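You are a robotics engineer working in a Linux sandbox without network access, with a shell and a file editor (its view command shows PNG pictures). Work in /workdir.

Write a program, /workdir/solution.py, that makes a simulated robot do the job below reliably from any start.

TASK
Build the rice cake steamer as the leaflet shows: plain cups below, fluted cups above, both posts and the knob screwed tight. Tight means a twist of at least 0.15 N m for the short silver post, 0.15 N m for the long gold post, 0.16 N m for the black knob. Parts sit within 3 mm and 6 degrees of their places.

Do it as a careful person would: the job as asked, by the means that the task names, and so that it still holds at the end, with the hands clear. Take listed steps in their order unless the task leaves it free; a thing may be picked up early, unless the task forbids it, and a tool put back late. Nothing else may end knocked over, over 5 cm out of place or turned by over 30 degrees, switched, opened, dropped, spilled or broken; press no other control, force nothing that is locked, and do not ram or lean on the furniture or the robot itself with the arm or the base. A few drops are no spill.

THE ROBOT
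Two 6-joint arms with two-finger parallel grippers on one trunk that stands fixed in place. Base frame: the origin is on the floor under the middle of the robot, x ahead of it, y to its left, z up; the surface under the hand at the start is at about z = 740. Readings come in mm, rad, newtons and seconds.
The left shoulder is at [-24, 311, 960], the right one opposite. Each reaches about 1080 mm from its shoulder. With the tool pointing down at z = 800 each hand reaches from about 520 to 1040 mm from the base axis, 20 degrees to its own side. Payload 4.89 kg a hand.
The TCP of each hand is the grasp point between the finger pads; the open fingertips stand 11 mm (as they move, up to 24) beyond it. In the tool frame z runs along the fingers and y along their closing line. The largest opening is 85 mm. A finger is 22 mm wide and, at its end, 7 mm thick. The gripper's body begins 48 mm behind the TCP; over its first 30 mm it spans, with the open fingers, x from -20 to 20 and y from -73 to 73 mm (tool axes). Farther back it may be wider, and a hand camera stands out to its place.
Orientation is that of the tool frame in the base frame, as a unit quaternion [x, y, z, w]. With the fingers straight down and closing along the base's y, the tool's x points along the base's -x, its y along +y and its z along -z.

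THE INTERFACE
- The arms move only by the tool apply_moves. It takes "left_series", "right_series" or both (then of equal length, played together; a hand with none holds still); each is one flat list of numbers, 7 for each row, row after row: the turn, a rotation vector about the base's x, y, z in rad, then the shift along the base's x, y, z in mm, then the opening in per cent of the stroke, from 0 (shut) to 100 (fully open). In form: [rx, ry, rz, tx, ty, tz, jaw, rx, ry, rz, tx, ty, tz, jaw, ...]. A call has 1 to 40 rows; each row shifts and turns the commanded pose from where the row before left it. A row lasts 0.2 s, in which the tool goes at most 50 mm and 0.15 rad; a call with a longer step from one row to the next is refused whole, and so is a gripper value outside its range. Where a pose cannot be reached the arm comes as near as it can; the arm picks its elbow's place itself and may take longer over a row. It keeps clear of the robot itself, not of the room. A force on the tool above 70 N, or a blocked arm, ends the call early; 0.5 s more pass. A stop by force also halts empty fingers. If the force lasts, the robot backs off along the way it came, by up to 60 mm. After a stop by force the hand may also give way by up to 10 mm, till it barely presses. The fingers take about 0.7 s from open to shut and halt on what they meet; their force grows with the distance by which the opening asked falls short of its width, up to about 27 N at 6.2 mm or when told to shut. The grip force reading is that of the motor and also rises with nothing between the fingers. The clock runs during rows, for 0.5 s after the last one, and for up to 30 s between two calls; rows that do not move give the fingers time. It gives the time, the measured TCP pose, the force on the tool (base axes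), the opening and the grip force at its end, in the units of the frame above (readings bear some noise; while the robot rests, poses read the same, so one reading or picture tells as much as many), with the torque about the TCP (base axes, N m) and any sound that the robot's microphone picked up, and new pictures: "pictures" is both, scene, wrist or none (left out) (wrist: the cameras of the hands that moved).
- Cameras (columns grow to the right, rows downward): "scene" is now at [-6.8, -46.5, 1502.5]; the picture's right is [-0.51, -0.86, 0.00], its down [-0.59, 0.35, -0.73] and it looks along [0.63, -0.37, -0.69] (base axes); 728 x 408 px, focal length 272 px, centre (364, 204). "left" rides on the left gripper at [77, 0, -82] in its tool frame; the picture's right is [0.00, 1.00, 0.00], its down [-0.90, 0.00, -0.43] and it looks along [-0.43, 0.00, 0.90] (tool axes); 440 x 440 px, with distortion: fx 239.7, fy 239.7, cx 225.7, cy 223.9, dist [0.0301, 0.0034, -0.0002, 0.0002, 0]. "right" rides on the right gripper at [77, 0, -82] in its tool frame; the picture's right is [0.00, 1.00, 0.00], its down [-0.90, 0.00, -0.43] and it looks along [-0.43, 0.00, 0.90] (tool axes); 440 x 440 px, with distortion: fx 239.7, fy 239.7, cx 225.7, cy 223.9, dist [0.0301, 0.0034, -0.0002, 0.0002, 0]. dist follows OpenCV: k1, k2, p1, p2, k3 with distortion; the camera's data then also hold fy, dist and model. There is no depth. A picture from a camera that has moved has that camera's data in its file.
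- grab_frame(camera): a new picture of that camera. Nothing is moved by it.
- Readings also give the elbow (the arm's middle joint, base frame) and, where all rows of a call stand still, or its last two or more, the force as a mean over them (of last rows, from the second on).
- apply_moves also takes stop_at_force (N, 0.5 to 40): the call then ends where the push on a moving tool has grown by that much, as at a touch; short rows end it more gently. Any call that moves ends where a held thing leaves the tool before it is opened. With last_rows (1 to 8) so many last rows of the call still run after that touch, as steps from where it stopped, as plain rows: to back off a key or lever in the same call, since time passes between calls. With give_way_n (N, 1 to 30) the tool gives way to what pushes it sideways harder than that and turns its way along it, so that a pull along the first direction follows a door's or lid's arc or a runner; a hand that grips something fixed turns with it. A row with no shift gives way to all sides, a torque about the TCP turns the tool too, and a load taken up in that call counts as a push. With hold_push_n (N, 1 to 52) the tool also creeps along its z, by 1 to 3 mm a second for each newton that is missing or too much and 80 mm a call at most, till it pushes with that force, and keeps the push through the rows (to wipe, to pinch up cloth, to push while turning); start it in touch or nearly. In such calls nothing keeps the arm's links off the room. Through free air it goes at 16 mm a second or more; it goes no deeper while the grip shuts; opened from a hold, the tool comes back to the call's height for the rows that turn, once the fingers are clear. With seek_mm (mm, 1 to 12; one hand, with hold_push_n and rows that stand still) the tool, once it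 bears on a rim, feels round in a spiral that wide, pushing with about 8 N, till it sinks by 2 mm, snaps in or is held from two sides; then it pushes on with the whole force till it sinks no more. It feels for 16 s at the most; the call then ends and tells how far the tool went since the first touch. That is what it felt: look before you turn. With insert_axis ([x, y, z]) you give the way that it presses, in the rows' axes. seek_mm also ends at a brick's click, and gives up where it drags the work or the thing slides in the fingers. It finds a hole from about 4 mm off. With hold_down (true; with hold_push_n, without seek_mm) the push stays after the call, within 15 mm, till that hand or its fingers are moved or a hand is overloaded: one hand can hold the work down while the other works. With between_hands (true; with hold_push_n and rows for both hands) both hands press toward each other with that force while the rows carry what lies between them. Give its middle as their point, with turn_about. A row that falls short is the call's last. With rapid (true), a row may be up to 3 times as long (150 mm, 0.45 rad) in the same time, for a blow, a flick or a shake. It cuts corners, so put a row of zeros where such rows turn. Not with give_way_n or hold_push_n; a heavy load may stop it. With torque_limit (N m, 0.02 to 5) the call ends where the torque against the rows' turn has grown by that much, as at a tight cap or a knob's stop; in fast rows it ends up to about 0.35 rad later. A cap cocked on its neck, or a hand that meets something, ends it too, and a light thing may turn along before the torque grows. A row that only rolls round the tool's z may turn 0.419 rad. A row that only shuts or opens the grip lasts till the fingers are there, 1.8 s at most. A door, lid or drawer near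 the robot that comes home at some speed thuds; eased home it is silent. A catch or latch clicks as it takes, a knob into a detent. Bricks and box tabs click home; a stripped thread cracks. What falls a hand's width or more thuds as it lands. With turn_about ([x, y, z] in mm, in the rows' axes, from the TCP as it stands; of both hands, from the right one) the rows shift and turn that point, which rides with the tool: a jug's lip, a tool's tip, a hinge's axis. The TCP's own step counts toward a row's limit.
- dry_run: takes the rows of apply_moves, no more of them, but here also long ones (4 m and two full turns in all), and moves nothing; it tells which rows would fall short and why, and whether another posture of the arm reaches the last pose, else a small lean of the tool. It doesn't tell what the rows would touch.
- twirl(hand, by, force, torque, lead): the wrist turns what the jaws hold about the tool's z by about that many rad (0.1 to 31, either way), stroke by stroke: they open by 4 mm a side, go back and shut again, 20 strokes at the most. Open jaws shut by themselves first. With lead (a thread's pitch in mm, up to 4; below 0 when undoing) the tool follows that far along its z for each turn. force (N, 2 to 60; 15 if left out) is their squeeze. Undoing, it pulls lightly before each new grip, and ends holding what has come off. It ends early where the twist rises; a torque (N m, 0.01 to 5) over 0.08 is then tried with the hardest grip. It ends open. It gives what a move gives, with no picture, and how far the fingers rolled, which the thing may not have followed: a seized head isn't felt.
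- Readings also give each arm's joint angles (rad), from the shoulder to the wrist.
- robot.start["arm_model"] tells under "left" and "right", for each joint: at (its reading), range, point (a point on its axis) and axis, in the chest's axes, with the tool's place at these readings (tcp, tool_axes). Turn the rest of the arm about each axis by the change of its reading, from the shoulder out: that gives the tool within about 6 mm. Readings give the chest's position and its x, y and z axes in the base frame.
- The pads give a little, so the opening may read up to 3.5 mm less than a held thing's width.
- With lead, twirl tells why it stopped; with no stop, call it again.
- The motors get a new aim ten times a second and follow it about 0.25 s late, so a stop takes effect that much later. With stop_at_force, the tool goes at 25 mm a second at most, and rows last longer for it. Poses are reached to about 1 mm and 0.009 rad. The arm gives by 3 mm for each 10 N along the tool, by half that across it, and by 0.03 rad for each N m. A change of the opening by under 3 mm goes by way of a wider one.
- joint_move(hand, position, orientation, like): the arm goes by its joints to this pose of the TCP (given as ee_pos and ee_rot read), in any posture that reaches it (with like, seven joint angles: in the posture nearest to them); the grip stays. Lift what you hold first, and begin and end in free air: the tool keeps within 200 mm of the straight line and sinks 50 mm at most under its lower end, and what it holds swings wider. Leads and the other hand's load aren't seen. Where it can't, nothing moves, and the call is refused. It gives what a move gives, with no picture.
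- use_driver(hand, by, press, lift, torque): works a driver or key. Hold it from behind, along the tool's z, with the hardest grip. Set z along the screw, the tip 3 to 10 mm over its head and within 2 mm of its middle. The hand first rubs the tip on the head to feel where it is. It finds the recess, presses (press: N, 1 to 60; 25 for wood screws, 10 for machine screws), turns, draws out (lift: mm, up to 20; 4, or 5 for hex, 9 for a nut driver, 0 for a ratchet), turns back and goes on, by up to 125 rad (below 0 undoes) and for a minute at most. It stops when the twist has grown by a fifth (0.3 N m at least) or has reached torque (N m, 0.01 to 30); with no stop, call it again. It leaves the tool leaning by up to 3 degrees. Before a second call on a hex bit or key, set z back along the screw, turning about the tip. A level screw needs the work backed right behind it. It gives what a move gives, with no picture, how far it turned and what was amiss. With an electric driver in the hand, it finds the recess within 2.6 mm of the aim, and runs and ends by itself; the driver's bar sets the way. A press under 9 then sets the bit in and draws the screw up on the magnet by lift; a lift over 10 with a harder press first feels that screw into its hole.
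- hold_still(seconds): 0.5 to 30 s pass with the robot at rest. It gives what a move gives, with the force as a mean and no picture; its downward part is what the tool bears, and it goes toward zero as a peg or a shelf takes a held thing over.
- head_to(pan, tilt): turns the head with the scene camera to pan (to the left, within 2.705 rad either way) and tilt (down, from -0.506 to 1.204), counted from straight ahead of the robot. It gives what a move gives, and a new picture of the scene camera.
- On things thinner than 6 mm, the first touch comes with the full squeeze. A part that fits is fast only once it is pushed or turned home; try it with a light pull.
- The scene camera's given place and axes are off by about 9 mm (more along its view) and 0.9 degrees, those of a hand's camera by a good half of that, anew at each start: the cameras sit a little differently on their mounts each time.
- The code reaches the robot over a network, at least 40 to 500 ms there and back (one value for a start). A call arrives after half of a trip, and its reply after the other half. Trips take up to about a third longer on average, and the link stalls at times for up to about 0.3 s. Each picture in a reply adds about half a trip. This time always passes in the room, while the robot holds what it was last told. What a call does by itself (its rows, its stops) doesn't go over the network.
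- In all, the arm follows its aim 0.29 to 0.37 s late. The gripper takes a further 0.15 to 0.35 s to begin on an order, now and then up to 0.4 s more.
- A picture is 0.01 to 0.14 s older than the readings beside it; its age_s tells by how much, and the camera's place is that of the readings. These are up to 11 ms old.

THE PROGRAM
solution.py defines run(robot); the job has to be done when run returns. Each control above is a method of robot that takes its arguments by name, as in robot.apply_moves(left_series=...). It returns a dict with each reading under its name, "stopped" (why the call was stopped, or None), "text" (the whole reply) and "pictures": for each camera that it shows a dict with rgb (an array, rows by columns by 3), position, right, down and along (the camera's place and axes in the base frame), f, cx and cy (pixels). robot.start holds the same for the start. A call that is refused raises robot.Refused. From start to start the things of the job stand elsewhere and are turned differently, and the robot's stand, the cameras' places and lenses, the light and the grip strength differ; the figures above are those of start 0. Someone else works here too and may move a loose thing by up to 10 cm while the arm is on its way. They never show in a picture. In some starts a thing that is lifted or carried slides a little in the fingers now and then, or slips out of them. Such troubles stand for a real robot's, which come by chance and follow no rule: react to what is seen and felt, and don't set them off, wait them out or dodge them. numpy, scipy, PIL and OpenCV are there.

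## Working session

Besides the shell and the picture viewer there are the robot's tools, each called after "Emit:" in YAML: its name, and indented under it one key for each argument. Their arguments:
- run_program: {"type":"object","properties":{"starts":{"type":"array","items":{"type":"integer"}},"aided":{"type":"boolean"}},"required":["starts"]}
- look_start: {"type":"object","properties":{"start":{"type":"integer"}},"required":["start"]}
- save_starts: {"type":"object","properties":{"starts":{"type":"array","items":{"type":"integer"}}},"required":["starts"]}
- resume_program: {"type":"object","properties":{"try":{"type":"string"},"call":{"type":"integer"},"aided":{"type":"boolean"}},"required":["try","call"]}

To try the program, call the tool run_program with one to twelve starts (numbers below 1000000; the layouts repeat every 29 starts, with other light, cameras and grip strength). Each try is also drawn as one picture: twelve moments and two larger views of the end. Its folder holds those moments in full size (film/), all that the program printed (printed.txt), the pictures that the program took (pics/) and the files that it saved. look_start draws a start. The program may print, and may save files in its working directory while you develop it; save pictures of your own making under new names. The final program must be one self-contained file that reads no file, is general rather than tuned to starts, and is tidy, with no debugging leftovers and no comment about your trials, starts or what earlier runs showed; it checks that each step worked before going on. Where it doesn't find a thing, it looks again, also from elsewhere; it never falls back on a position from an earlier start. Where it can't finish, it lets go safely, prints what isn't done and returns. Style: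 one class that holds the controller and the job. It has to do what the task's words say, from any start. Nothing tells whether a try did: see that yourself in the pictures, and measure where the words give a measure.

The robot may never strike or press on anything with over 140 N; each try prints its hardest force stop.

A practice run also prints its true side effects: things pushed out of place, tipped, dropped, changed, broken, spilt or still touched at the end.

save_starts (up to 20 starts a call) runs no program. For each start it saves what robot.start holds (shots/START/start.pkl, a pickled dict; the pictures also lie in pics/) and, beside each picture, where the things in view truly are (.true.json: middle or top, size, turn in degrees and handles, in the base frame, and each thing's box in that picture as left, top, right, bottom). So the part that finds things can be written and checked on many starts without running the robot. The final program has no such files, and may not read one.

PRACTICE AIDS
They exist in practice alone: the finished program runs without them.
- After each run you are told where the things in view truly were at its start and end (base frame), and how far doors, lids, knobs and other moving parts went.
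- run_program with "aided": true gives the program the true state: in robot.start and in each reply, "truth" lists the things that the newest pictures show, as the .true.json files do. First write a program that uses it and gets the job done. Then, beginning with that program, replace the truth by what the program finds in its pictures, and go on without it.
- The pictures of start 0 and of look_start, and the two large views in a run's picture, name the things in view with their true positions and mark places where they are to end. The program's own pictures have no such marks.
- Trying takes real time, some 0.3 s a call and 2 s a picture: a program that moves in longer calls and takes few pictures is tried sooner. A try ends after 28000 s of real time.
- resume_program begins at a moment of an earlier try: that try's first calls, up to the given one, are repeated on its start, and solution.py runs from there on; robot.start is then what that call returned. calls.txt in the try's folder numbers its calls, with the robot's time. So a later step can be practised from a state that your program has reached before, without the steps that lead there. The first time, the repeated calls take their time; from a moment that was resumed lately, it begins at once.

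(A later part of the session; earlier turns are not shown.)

View /workdir/pics/a.png

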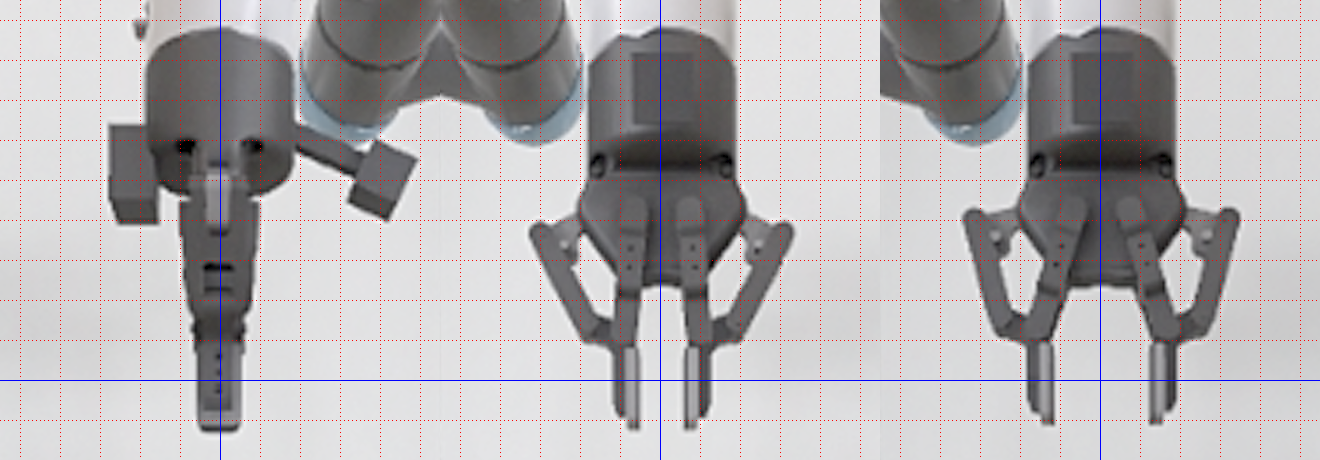

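Emit:
run_program:
  starts: [1,4,20]
  aided: true

```text
start 1: the program ran to its end; ended at 91 s after 26 calls; force stops 0; side effects: none; picture: runs/012_start1/film.png
truly, at the start (base frame, mm): steamer water pan middle [764.0, -483.0, 770.0], turned -145.0 degrees; red spacer middle [1055.0, -250.0, 752.0], turned -73.0 degrees; five-hole plate middle [933.0, -346.0, 748.0], turned -135.0 degrees; plain silver cup middle [603.0, -308.0, 753.0], turned -53.0 degrees; plain silver cup middle [512.0, -389.0, 753.0], turned 131.0 degrees; plain silver cup middle [361.0, -584.0, 753.0], turned -40.0 degrees; plain silver cup middle [420.0, -519.0, 753.0], turned 162.0 degrees; plain silver cup middle [410.0, -717.0, 753.0], turned -48.0 degrees; five-hole plate middle [884.0, -156.0, 748.0], turned -110.0 degrees; fluted gold cup middle [626.0, -389.0, 753.0], turned 1.0 degrees; fluted gold cup middle [576.0, -457.0, 753.0], turned 162.0 degrees; fluted gold cup middle [496.0, -559.0, 753.0], turned 162.0 degrees; fluted gold cup middle [451.0, -625.0, 753.0], turned 76.0 degrees; fluted gold cup middle [497.0, -740.0, 753.0], turned 55.0 degrees; cone drip cover middle [632.0, -637.0, 759.0], turned 137.0 degrees; short silver post middle [667.0, -292.0, 771.0], turned -29.0 degrees
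truly, at the end (base frame, mm): steamer water pan middle [764.0, -483.0, 770.0], turned -145.0 degrees; red spacer middle [1055.0, -250.0, 752.0], turned -73.0 degrees; five-hole plate middle [933.0, -346.0, 748.0], turned -135.0 degrees; plain silver cup middle [603.0, -308.0, 753.0], turned -53.0 degrees; plain silver cup middle [512.0, -389.0, 753.0], turned 131.0 degrees; plain silver cup middle [410.0, -717.0, 753.0], turned -48.0 degrees; five-hole plate middle [884.0, -156.0, 748.0], turned -110.0 degrees; fluted gold cup middle [626.0, -389.0, 753.0], turned 1.0 degrees; fluted gold cup middle [576.0, -457.0, 753.0], turned 162.0 degrees; cone drip cover middle [632.0, -637.0, 759.0], turned 137.0 degrees; short silver post middle [667.0, -292.0, 771.0], turned -29.0 degrees; long gold post middle [731.0, -281.0, 776.0], turned -10.0 degrees; black knob middle [720.0, -219.0, 752.0], turned -47.0 degrees; leaflet middle [924.0, -630.0, 873.0], turned -136.0 degrees
far red spacer [1055. -250.  752.] -0.4800000000000002
[-0.033, 1.121, 0.0, 0.759, 2.32, 1.368, 2.733]

start 4: the program ran to its end; ended at 90 s after 26 calls; force stops 0; side effects: none; picture: runs/012_start4/film.png
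truly, at the start (base frame, mm): steamer water pan middle [770.0, -497.0, 770.0], turned -134.0 degrees; red spacer middle [922.0, -260.0, 752.0], turned -63.0 degrees; five-hole plate middle [1053.0, -313.0, 748.0], turned 132.0 degrees; plain silver cup middle [615.0, -388.0, 753.0], turned 84.0 degrees; plain silver cup middle [512.0, -422.0, 753.0], turned -7.0 degrees; plain silver cup middle [741.0, -263.0, 753.0], turned 161.0 degrees; plain silver cup middle [436.0, -506.0, 753.0], turned -164.0 degrees; plain silver cup middle [391.0, -570.0, 753.0], turned -160.0 degrees; five-hole plate middle [854.0, -105.0, 748.0], turned 146.0 degrees; fluted gold cup middle [708.0, -345.0, 753.0], turned -153.0 degrees; fluted gold cup middle [595.0, -468.0, 753.0], turned 138.0 degrees; fluted gold cup middle [315.0, -630.0, 753.0], turned -101.0 degrees; fluted gold cup middle [509.0, -539.0, 753.0], turned -38.0 degrees; fluted gold cup middle [409.0, -671.0, 753.0], turned -71.0 degrees; cone drip cover middle [614.0, -640.0, 759.0], turned 140.0 degrees; short silver post middle [953.0, -366.0, 771.0], turned 137.0 degrees
truly, at the end (base frame, mm): steamer water pan middle [770.0, -497.0, 770.0], turned -134.0 degrees; red spacer middle [922.0, -260.0, 752.0], turned -63.0 degrees; five-hole plate middle [1053.0, -313.0, 748.0], turned 132.0 degrees; plain silver cup middle [615.0, -388.0, 753.0], turned 84.0 degrees; plain silver cup middle [512.0, -422.0, 753.0], turned -7.0 degrees; plain silver cup middle [741.0, -263.0, 753.0], turned 161.0 degrees; five-hole plate middle [854.0, -105.0, 748.0], turned 146.0 degrees; fluted gold cup middle [708.0, -345.0, 753.0], turned -153.0 degrees; fluted gold cup middle [595.0, -468.0, 753.0], turned 138.0 degrees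; fluted gold cup middle [315.0, -630.0, 753.0], turned -101.0 degrees; fluted gold cup middle [509.0, -539.0, 753.0], turned -38.0 degrees; fluted gold cup middle [409.0, -671.0, 753.0], turned -71.0 degrees; cone drip cover middle [614.0, -640.0, 759.0], turned 140.0 degrees; short silver post middle [953.0, -366.0, 771.0], turned 137.0 degrees; long gold post middle [901.0, -376.0, 776.0], turned -32.0 degrees; black knob middle [789.0, -327.0, 752.0], turned -122.0 degrees
far five-hole plate [1053. -313.  748.] -0.42000000000000015
[-0.089, 1.124, 0.0, 0.714, 2.218, 1.389, 2.724]

start 20: the program ran to its end; ended at 83 s after 24 calls; force stops 0; side effects: none; picture: runs/012_start20/film.png
truly, at the start (base frame, mm): steamer water pan middle [778.0, -480.0, 770.0], turned -131.0 degrees; red spacer middle [681.0, -241.0, 752.0], turned 115.0 degrees; five-hole plate middle [933.0, -346.0, 748.0], turned -135.0 degrees; plain silver cup middle [711.0, -178.0, 753.0], turned -102.0 degrees; plain silver cup middle [515.0, -419.0, 753.0], turned 97.0 degrees; plain silver cup middle [438.0, -494.0, 753.0], turned -164.0 degrees; plain silver cup middle [359.0, -678.0, 753.0], turned 45.0 degrees; plain silver cup middle [378.0, -595.0, 753.0], turned -55.0 degrees; five-hole plate middle [876.0, -143.0, 748.0], turned 140.0 degrees; fluted gold cup middle [629.0, -326.0, 753.0], turned -147.0 degrees; fluted gold cup middle [604.0, -402.0, 753.0], turned 146.0 degrees; fluted gold cup middle [550.0, -521.0, 753.0], turned 156.0 degrees; fluted gold cup middle [483.0, -589.0, 753.0], turned -71.0 degrees; fluted gold cup middle [506.0, -744.0, 753.0], turned 130.0 degrees; cone drip cover middle [629.0, -640.0, 759.0], turned 133.0 degrees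; short silver post middle [1095.0, -308.0, 771.0], turned -61.0 degrees
truly, at the end (base frame, mm): steamer water pan middle [778.0, -480.0, 770.0], turned -131.0 degrees; red spacer middle [681.0, -241.0, 752.0], turned 115.0 degrees; five-hole plate middle [933.0, -346.0, 748.0], turned -135.0 degrees; plain silver cup middle [711.0, -178.0, 753.0], turned -102.0 degrees; plain silver cup middle [515.0, -419.0, 753.0], turned 97.0 degrees; plain silver cup middle [438.0, -494.0, 753.0], turned -164.0 degrees; plain silver cup middle [359.0, -678.0, 753.0], turned 45.0 degrees; five-hole plate middle [876.0, -143.0, 748.0], turned 140.0 degrees; fluted gold cup middle [629.0, -326.0, 753.0], turned -147.0 degrees; fluted gold cup middle [604.0, -402.0, 753.0], turned 146.0 degrees; fluted gold cup middle [550.0, -521.0, 753.0], turned 156.0 degrees; cone drip cover middle [629.0, -640.0, 759.0], turned 133.0 degrees; short silver post middle [1095.0, -308.0, 771.0], turned -61.0 degrees; long gold post middle [716.0, -290.0, 776.0], turned -84.0 degrees; black knob middle [799.0, -274.0, 752.0], turned -11.0 degrees; leaflet middle [928.0, -623.0, 873.0], turned -135.0 degrees
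far short silver post [1095. -308.  771.] -0.7500000000000004
[-0.129, 1.134, 0.0, 0.939, 2.766, 1.243, 2.772]
missing long gold post
missing black knob
```

```bash
cd /workdir && ls && cat solution.py && cat vt.py
```

```text
base.py
cal.py
circ.py
lay.py
mont.py
pics
runs
short.sh
shots
solution.py
start0
vt.py
import numpy as np, cv2, pickle
from scipy.spatial.transform import Rotation as Rot
BASE=np.array([60.,-420,960])
def ori(yaw,pitch): return Rot.from_euler('z', yaw) * Rot.from_euler('y', -pitch) * Rot.from_quat([0, 1, 0, 0])
def stretch(p,yaw,pitch):
    z=ori(yaw,pitch).apply([0,0,1]); w=np.array(p)-242*z-BASE
    q1=np.arctan2(w[1],w[0])-np.arcsin(127/np.hypot(*w[:2])); n=np.array([-np.sin(q1),np.cos(q1),0])
    k=np.cross(z,n); k/=np.linalg.norm(k)
    return np.linalg.norm(w-127*n-100*k)
class C:
    def __init__(s,r): s.r=r; s.l=r.start; s.n=0
    def pose(s):
        R=Rot.from_quat(s.l['right_ee_rot']); y=R.apply([0,1,0]); q=s.l['right_joint angles']
        yaw=np.arctan2(-y[0],y[1]); yaw+=2*np.pi*np.round((q[0]-q[6]-yaw)/2/np.pi)
        z=Rot.from_euler('z',-yaw).apply(R.apply([0,0,1]))
        return np.array(s.l['right_ee_pos']),yaw,np.arctan2(z[0],-z[2]),R
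    def go(s,p,yaw,pitch,tag=None,jaw=100):
        p0,y0,t0,R=s.pose(); p=np.array(p,float)
        n=max(2,int(np.ceil(1.6*max(np.linalg.norm(p-p0)/48,np.hypot(yaw-y0,pitch-t0)/.14))))
        w=(1-np.cos(np.linspace(0,np.pi,n+1)))/2; rows=[]
        for a,b in zip(w,w[1:]):
            R2=ori(y0+b*(yaw-y0),t0+b*(pitch-t0)); rows.append([*(R2*R.inv()).as_rotvec(),*((b-a)*(p-p0)),jaw]); R=R2
        rows+=[[0]*6+[jaw]]*2
        for i in range(0,len(rows),40):
            s.l=s.r.apply_moves(right_series=[float(x) for r in rows[i:i+40] for x in r],**({'pictures':'wrist'} if tag and i+40>=len(rows) else {}))
        e=np.linalg.norm(s.pose()[0]-p)
        if e>4 or s.l['stopped'] or 'reach' in s.l['text']: print(tag,round(e),round(stretch(p,yaw,pitch)),s.l['stopped'],[l[:150] for l in s.l['text'].split('\n') if 'reach' in l])
        if tag:
            if 'right' not in s.l['pictures']: print('nopic'); return
            s.n+=1; pickle.dump(s.l,open(f'p{s.n:03d}_{tag}.pkl','wb'))
            for t in s.l['truth']: s.T[t['name'],tuple(t['centre'])]=t
    def view(s,T,d,yaw,pitch,tag):
        while True:
            R=ori(yaw,pitch); p=np.array(T)-R.apply([77-d*np.sin(.147),0,-82+d*np.cos(.147)])
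            if stretch(p,yaw,pitch)<800: break
            pitch+=.05
        s.go(p,yaw,pitch,tag)
def run(robot):
    c=C(robot); c.T={}
    p=np.array(robot.start['left_ee_pos']); d=(np.array([450,300,1080])-p)/12
    c.l=robot.apply_moves(left_series=[0,0,0,*map(float,d),100]*12)
    for r,a in ((480,-35),(480,5),(720,-30),(720,-5),(720,20),(950,12)):
        a=np.radians(a); c.view([60+r*np.cos(a),-420+r*np.sin(a),740],400,a,-.15,'survey')
    def get(n): return sorted([np.array(k[1]) for k in c.T if k[0]==n],key=lambda p:np.hypot(*(p-BASE)[:2]))
    P=get('five-hole plate')[0]; a=np.arctan2(P[1]+420,P[0]-60)
    for dy,pt,dd in ((0,0,230),(1.3,0,230),(0,.5,250),(-1.3,0,230)):
        c.view(P,dd,a+dy,pt,'cal')
    for n in ('five-hole plate','short silver post','long gold post','black knob','red spacer','plain silver cup','fluted gold cup','cone drip cover','steamer water pan'):
        g=get(n)
        if not g: print('missing',n); continue
        P=g[-1]; p=np.array([P[0],P[1],865.]); yaw=-.6; pitch=0
        if stretch([P[0],P[1],770],yaw,0)>805:
            yaw=np.arctan2(P[1]+420,P[0]-60)+.25-np.pi
            while stretch([P[0],P[1],765],yaw,pitch)>803: pitch-=.03
            p=np.array([P[0],P[1],765])-ori(yaw,pitch).apply([0,0,100]); print('far',n,P,pitch)
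            c.go(c.pose()[0]*[1,1,0]+[0,0,930],*c.pose()[1:3]); c.go([800,-300,930],yaw,pitch); c.go(p+[-20,0,40],yaw,pitch)
            c.go(p,yaw,pitch,n.replace(' ','_')); print(c.l['right_joint angles']); c.go(p+[-20,0,40],yaw,pitch); c.go([800,-300,930],yaw,pitch); c.go([800,-300,930],-.6,0)
        else: c.go(p,yaw,pitch,n.replace(' ','_'))
    pickle.dump(c.T,open('truth.pkl','wb'))
import numpy as np, cv2, pickle, glob
from scipy.spatial.transform import Rotation as Rot
from scipy.optimize import least_squares
from scipy.ndimage import map_coordinates
class V:
    def __init__(s,p):
        s.rgb=p['rgb']; s.p=np.array(p['position'],float)
        R=np.array([p['right'],p['down'],p['along']],float).T
        u,_,vt=np.linalg.svd(R); s.R=u@vt
        s.K=np.array([p['f'],p.get('fy',p['f']),p['cx'],p['cy']]); s.d=np.array(p.get('dist',np.zeros(5)))
        s.g=cv2.cvtColor(s.rgb,cv2.COLOR_RGB2GRAY).astype(np.float32)
    def pose(s,m):
        return s.p+s.R@m[:3], s.R@Rot.from_rotvec(m[3:6]).as_matrix()
    def proj(s,X,m=np.zeros(6)):
        p,R=s.pose(m); c=(np.asarray(X,float)-p)@R
        x,y=c[...,0]/c[...,2],c[...,1]/c[...,2]; r=x*x+y*y; k1,k2,p1,p2,k3=s.d
        K=s.K.copy()
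        if len(m)>6: K+=[m[6],m[6],m[7],m[8]]; k1=k1+m[9]
        f=1+r*(k1+r*(k2+r*k3))
        return np.stack([K[0]*(x*f+2*p1*x*y+p2*(r+2*x*x))+K[2],K[1]*(y*f+p1*(r+2*y*y)+2*p2*x*y)+K[3]],-1)
    def ray(s,px,m=np.zeros(6)):
        p,R=s.pose(m); K=np.array([[s.K[0],0,s.K[2]],[0,s.K[1],s.K[3]],[0,0,1]])
        n=cv2.undistortPoints(np.asarray(px,float).reshape(-1,1,2),K,s.d).reshape(-1,2)
        return p,np.c_[n,np.ones(len(n))]@R.T
    def hit(s,px,z,m=np.zeros(6)):
        p,d=s.ray(px,m); return p+d*((z-p[2])/d[:,2])[:,None]
    def ortho(s,c,z,half,res,m=np.zeros(6)):
        a=np.arange(-half,half+1e-6,res); X,Y=np.meshgrid(c[0]+a,c[1]-a)
        q=s.proj(np.stack([X,Y,X*0+z],-1),m).astype(np.float32)
        return cv2.remap(s.rgb,q[...,0],q[...,1],cv2.INTER_CUBIC)
def load(f):
    r=pickle.load(open(f,'rb')); v=V(list(r['pictures'].values())[0]); v.r=r; return v
M0=np.array([5.511,3.9821,-10.1658,0.0008,0.0064,-0.0013])
def loadc(f,m=M0):
    v=load(f); d=v.r['last'];R=Rot.from_quat(d['right_ee_rot']).as_matrix()
    v.p=d['right_ee_pos']+R@[77,0,-81.5]; v.R=R@np.array([[0,-.903,-.4297],[1,0,0],[0,-.4297,.903]])
    v.p,v.R=v.pose(m); return v
def side(v,c,z0,z1,half,res):
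    d=np.r_[c[:2]-v.p[:2],0]; d/=np.linalg.norm(d); t=np.array([d[1],-d[0],0])
    a=np.arange(-half,half+1e-6,res); z=np.arange(z1,z0-1e-6,-res)
    X=np.r_[c[:2],0]+a[None,:,None]*t+z[:,None,None]*np.array([0,0,1.])
    q=v.proj(X).astype(np.float32); im=cv2.remap(v.rgb,q[...,0],q[...,1],cv2.INTER_CUBIC)
    im=np.clip(255*(im/255.)**.7,0,255).astype(np.uint8)
    for zz in range(int(z0/5+1)*5,int(z1),5):
        y=int(round((z1-zz)/res)); cv2.line(im,(0,y),(12 if zz%10 else 20,y),(255,255,0),1); im[y,::8]=(255,255,0)
        if zz%10==0: cv2.putText(im,str(zz-740),(22,y+4),0,.4,(255,255,0))
    for aa in range(-int(half/5)*5,int(half)+1,5):
        x=int(round((aa+half)/res)); im[::8,min(x,im.shape[1]-1)]=(0,255,255) if aa else (255,0,255)
    return im
```

```bash
cd /workdir && cat cal.py circ.py mont.py base.py; ls runs; ls runs/012_start1
```

```text
from vt import *
import copy
vs=[load(f) for f in sorted(glob.glob('runs/005_start0/p*right.pkl'))]
def dots(v,c):
    o=v.ortho(c,742,90,.4); g=cv2.cvtColor(o,cv2.COLOR_RGB2GRAY).astype(np.float32)
    bh=cv2.morphologyEx(g,cv2.MORPH_BLACKHAT,cv2.getStructuringElement(cv2.MORPH_ELLIPSE,(19,19)))
    n,l,st,ce=cv2.connectedComponentsWithStats((bh>60).astype(np.uint8))
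    out=[]
    for i in range(1,n):
        if 50<st[i,4]<160 and max(st[i,2:4])<18:
            m=cv2.dilate((l==i).astype(np.uint8),np.ones((3,3)))>0
            y,x=np.nonzero(m); w=bh[m]; out.append([c[0]-90+.4*(x*w).sum()/w.sum(),c[1]+90-.4*(y*w).sum()/w.sum(),742])
    return np.array(out)
def model(q):
    cx,cy,z,a,r1,r2,r3=q
    A=a+np.arange(5)*2*np.pi/5
    return np.array([[cx+r*np.cos(t),cy+r*np.sin(t),z] for r in (r1,r2,r3) for t in A])
q0=np.array([892,-121,742,np.radians(-84),22.5,57,65.5])
obs=[]
for v in vs[:7]:
    D=dots(v,[892,-121]); M=model(q0)
    best=max(((np.linalg.norm(D[:,None]-(M+D[i]-M[j]),axis=2).min(0)<2.5).sum(),i,j) for i in range(len(D)) for j in range(15))
    d=np.linalg.norm(D[:,None]-(M+D[best[1]]-M[best[2]]),axis=2); ok=d.min(0)<2.5
    obs.append((v,np.nonzero(ok)[0],v.proj(D[d.argmin(0)[ok]]))); print(ok.sum(),end=' ')
np.set_printoptions(precision=4,suppress=True,linewidth=150)
for mode in ('cam','tcp'):
  if mode=='tcp':
    for v,_,_ in obs:
        d=v.r['last'];R=Rot.from_quat(d['right_ee_rot']).as_matrix()
        v.p=d['right_ee_pos']+R@[77,0,-81.5]; v.R=R@np.array([[0,-.903,-.4297],[1,0,0],[0,-.4297,.903]])
  for nm in (6,10):
    f=lambda x:np.concatenate([(v.proj(model(x[:7])[i],x[7:])-p).ravel() for v,i,p in obs])
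    r=least_squares(f,np.r_[q0,np.zeros(nm)],loss='soft_l1',f_scale=.3,x_scale='jac')
    print(mode,r.x,np.std(r.fun))
    print([(v.proj(model(r.x[:7])[i],r.x[7:])-p).mean(0).round(2).tolist() for v,i,p in obs])
    print([(v.proj(model(r.x[:7])[i],r.x[7:])-p).std(0).round(2).tolist() for v,i,p in obs])
from vt import *
np.set_printoptions(precision=2,suppress=True,linewidth=150)
L=lambda n:loadc(glob.glob(f'runs/005_start0/p{n:03d}*')[0])
def ring(q,a): return np.stack([q[0]+q[3]*np.cos(a),q[1]+q[3]*np.sin(a),q[2]+0*a],-1)
def edges(v,q,span,pol,img,far=False):
    a=np.linspace(0,2*np.pi,120,endpoint=False)
    P=v.proj(ring(q,a)); T=v.proj(ring(q,a+.01))-P; N=np.c_[T[:,1],-T[:,0]]; N/=np.linalg.norm(N,axis=1)[:,None]
    N*=np.sign(((v.proj(ring(q+[0,0,0,.1],a))-P)*N).sum(1))[:,None]
    s=np.arange(-span,span+.01,.25); S=P[:,None]+s[None,:,None]*N[:,None]
    f=lambda S:map_coordinates(img,[S[...,1],S[...,0]],order=3,mode='nearest')
    G=(f(S-N[:,None]*.5)-f(S+N[:,None]*.5))*pol
    k=G.argmax(1); ok=(k>0)&(k<len(s)-1)&(G.max(1)>8)&(P.min(1)>3)&(P.max(1)<436)
    if far: ok&=((ring(q,a)-q[:3])[:,:2]@(q[:2]-v.p[:2]))/q[3]+q[3]>0
    return a[ok],(P+s[k,None]*N)[ok],N[ok]
def fit(name,ns,q,pol=1,span=4,far=False,ch=None):
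    vs=[L(n) for n in ns]; q=np.array(q,float)
    for sp in (span,2,1.5):
        E=[edges(v,q,sp,pol,v.g if ch is None else v.rgb.astype(np.float32)@np.array(ch,np.float32),far) for v in vs]
        r=least_squares(lambda q:np.concatenate([((v.proj(ring(q,a))-p)*n).sum(1) for v,(a,p,n) in zip(vs,E)]),q,loss='cauchy',f_scale=.3); q=r.x
    print(name,q,np.median(np.abs(r.fun)).round(2),len(r.fun)); return q
fit('plate',range(1,8),[892,-120.4,743,75],far=True)
for k in range(2):
    a=-1.4645+np.pi/5+k*2*np.pi/5
    q=fit('hole',range(1,8),[892+52*np.cos(a),-120.4+52*np.sin(a),743,18],pol=-1); print(np.hypot(q[0]-892.01,q[1]+120.41))
fit('hub',range(1,8),[892,-120.4,756,12],span=2)
fit('bore',range(1,8),[892,-120.4,756,3.3],pol=-1,span=2)
fit('pan',range(8,12),[783,-476.5,768,87],span=6)
fit('pan far',range(8,12),[783,-476.5,768,87],span=6,far=True)
fit('cover',range(12,16),[640,-622.5,742,82],span=5)
fit('cover far',range(12,16),[640,-622.5,742,82],span=5,far=True)
fit('cover hub',range(12,16),[640,-622.5,778,13],span=2)
fit('cover bore',range(12,16),[640,-622.5,778,3.3],span=2,pol=-1)
fit('gold',(16,17,18),[758.5,-211.5,784,10.7],span=2,ch=[1,0,0])
fit('silver',(16,17,18),[791,-246.5,774.5,11],span=2)
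fit('spacer',(19,20,21),[653,-254.5,764,10],span=2,ch=[1,0,0])
fit('spacer bore',(19,20,21),[653,-254.5,764,3.5],span=2,ch=[1,0,0],pol=-1)
fit('cup',(22,23,24),[589,-328.5,765,22.5],span=3)
fit('gcup',(22,23,24),[545,-409.5,765,22],span=3,ch=[1,0,0])
fit('knob',(16,17,18),[754,-295.5,761,15],span=3,ch=[1,-1,0],far=True)
import sys,cv2,numpy as np,pickle,glob
def load(f):
    if f.endswith('.pkl'):
        r=pickle.load(open(f,'rb')); return cv2.cvtColor(list(r['pictures'].values())[0]['rgb'],cv2.COLOR_RGB2BGR)
    return cv2.imread(f)
out,cols,scale,flip=sys.argv[1],int(sys.argv[2]),float(sys.argv[3]),int(sys.argv[4])
ims=[]
for f in sys.argv[5:]:
    im=load(f)
    if flip: im=im[::-1,::-1]
    im=cv2.resize(im,None,fx=scale,fy=scale,interpolation=cv2.INTER_CUBIC if scale>1 else cv2.INTER_AREA)
    cv2.putText(im,f.split('/')[-1][:28],(3,14),0,0.5,(0,255,255),1)
    ims.append(im)
H=max(i.shape[0] for i in ims);W=max(i.shape[1] for i in ims)
ims=[cv2.copyMakeBorder(i,0,H-i.shape[0],0,W-i.shape[1],0) for i in ims]
while len(ims)%cols: ims.append(ims[0]*0)
cv2.imwrite(out,np.vstack([np.hstack(ims[i:i+cols]) for i in range(0,len(ims),cols)]))
import numpy as np, cv2, pickle
from scipy.spatial.transform import Rotation as Rot

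def down(yaw=0.0, pitch=0.0):
    """tool down; yaw = heading the camera looks towards; pitch>0 tips the fingers forward"""
    return Rot.from_euler('z', yaw) * Rot.from_euler('y', -pitch) * Rot.from_quat([0, 1, 0, 0])
def uv(u,v,z): return np.array([(u+v)/2**.5,(v-u)/2**.5,z])
class B:
    def __init__(s, robot):
        s.r = robot; s.last = robot.start
        s.pos = {h: np.array(s.last[h + '_ee_pos'], float) for h in ('left', 'right')}
        s.rot = {h: Rot.from_quat(s.last[h + '_ee_rot']) for h in ('left', 'right')}
        s.jaw = {h: 100.0 for h in ('left', 'right')}
        s.n = 0
    def sync(s, h):
        s.pos[h] = np.array(s.last[h + '_ee_pos'], float); s.rot[h] = Rot.from_quat(s.last[h + '_ee_rot'])
    def rows(s, h, pos, rot, jaw, step, astep=0.14, ease=True):
        d = np.array(pos, float) - s.pos[h]; rv = (rot * s.rot[h].inv()).as_rotvec()
        n = max(1, int(np.ceil((1.571 if ease else 1)*max(np.linalg.norm(d) / step, np.linalg.norm(rv) / astep))))
        if ease: n=max(n,2)
        w = np.diff((1-np.cos(np.linspace(0,np.pi,n+1)))/2) if ease else np.ones(n)/n
        return [[*(rv * k), *(d * k), jaw] for k in w]
    def go(s, h, pos=None, rot=None, jaw=None, step=45, hold=1, ease=True, sync=False, **kw):
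        pos = s.pos[h] if pos is None else np.array(pos, float)
        rot = s.rot[h] if rot is None else rot
        if sync: s.sync(h)
        if jaw is not None: s.jaw[h] = jaw
        d=pos-s.pos[h]
        rows = s.rows(h, pos, rot, s.jaw[h], step, ease=ease) + [[0]*6+[s.jaw[h]]]*hold
        for i in range(0, len(rows), 40):
            s.last = s.r.apply_moves(**{h + '_series': [float(v) for r in rows[i:i+40] for v in r]}, **kw)
            if s.last['stopped']: break
        s.pos[h], s.rot[h] = pos, rot
        err = np.array(s.last[h + '_ee_pos']) - pos
        re=(Rot.from_quat(s.last[h + '_ee_rot'])*rot.inv()).as_rotvec()
        print('go',d.round(1),len(rows),s.last['stopped'],'err', err.round(1),(re*1000).round(0),'F',s.last[h+'_wrist_force'],'T',s.last[h+'_wrist_torque'],'w',s.last[h+'_width'],s.last[h+'_gripper_force'])
        if s.last['stopped'] or np.linalg.norm(err) > 8: s.sync(h)
        return s.last
    def pic(s, cam, name=None):
        r = s.r.grab_frame(camera=cam)
        s.n += 1
        r = dict(r); r['last'] = {k: v for k, v in s.last.items() if k != 'pictures'}
        pickle.dump(r, open(f'p{s.n:03d}_{name or cam}.pkl', 'wb'))
        return r['pictures'][cam]
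    def camgo(s, h, cam, yaw, pitch, **kw):
        R = down(yaw, pitch)
        return s.go(h, np.array(cam, float) - R.apply([77, 0, -82]), R, **kw)
    def look(s,h,target,dist,yaw,pitch,aim=0.25,**kw):
        R = down(yaw, pitch)
        d=R.apply([-np.sin(aim),0,np.cos(aim)])
        s.camgo(h,np.array(target)-d*dist,yaw,pitch,**kw)
        return s.pic(h)
    def meas(s,h='right'): return np.array(s.last[h+'_ee_pos'],float), Rot.from_quat(s.last[h+'_ee_rot'])
    def fine(s,h,pos,rot=None,**kw):
        pos=np.array(pos,float); rot=s.rot[h] if rot is None else rot
        s.go(h,pos,rot,**kw)
        for i in range(3):
            p,r=s.meas(h); e=pos-p; er=rot*r.inv()
            if np.abs(e[:2]).max()<.25 and abs(e[2])<.6 and er.magnitude()<.004: break
            s.go(h,s.pos[h]+e,er*s.rot[h],ease=False)
    def grip(s,h,mm):
        s.jaw[h]=mm/.85
        s.last=s.r.apply_moves(**{h+'_series':[0,0,0,0,0,0,s.jaw[h]]})
        print('grip',mm,s.last[h+'_width'],s.last[h+'_gripper_force'],s.last[h+'_wrist_force'],s.last['clock'])
    def tr(s,name,tag=None):
        s.pic('right',tag)
        import glob
        r=pickle.load(open(sorted(glob.glob('p0*.pkl'))[-1],'rb'))
        for t in r.get('truth',[]):
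            if any(n in t['name'] for n in name.split()): print('   T',t['name'],t['centre'],t['yaw'],t['tilt'],t['foot_top_z'])
    def extra(s):
        print('   X',[l for l in s.last['text'].split('\n') if not l.startswith(('left','chest','head','right_j','right_el'))])
    def pick(s,xy,z,w,yaw,lift=900):
        h='right'
        s.go(h,[*xy,lift],down(yaw),jaw=w/.85)
        s.fine(h,[*xy,z+35]); s.fine(h,[*xy,z]); s.grip(h,0); 
        p,r=s.meas(); off=r.inv().apply(np.array([*xy,740])-p); off[1]=0; print('off',off)
        s.go(h,[*xy,lift]); return off
    def call(s,rows,h='right',**kw):
        s.last=s.r.apply_moves(**{h+'_series':[float(x) for r in rows for x in [*r,s.jaw[h]]]},**kw); s.rep(); s.sync(h)
    def rep(s,h='right'):
        l=s.last; print('>',l['clock'],l[h+'_ee_pos'],l[h+'_ee_rot'],'F',l[h+'_wrist_force'],'T',l[h+'_wrist_torque'],'w',l[h+'_width'],l[h+'_gripper_force'],'q7',l[h+'_joint angles'][6])
        print('    ',[x[:130] for x in l['text'].split('\n') if not x.startswith(('left_','right_','chest','head','clock','right joints'))])
002_start1
004_start0
005_start0
006_start0
007_start0
008_start0
009_start0
010_start0
011_start0
012_start1
012_start20
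012_start4
calls.txt
film
film.png
p001_survey.pkl
p002_survey.pkl
p003_survey.pkl
p004_survey.pkl
p005_survey.pkl
p006_survey.pkl
p007_cal.pkl
p008_cal.pkl
p009_cal.pkl
p010_cal.pkl
p011_five-hole_plate.pkl
p012_short_silver_post.pkl
p013_long_gold_post.pkl
p014_black_knob.pkl
p015_red_spacer.pkl
p016_plain_silver_cup.pkl
p017_fluted_gold_cup.pkl
p018_cone_drip_cover.pkl
p019_steamer_water_pan.pkl
pics
printed.txt
solution.py
truth.pkl
```

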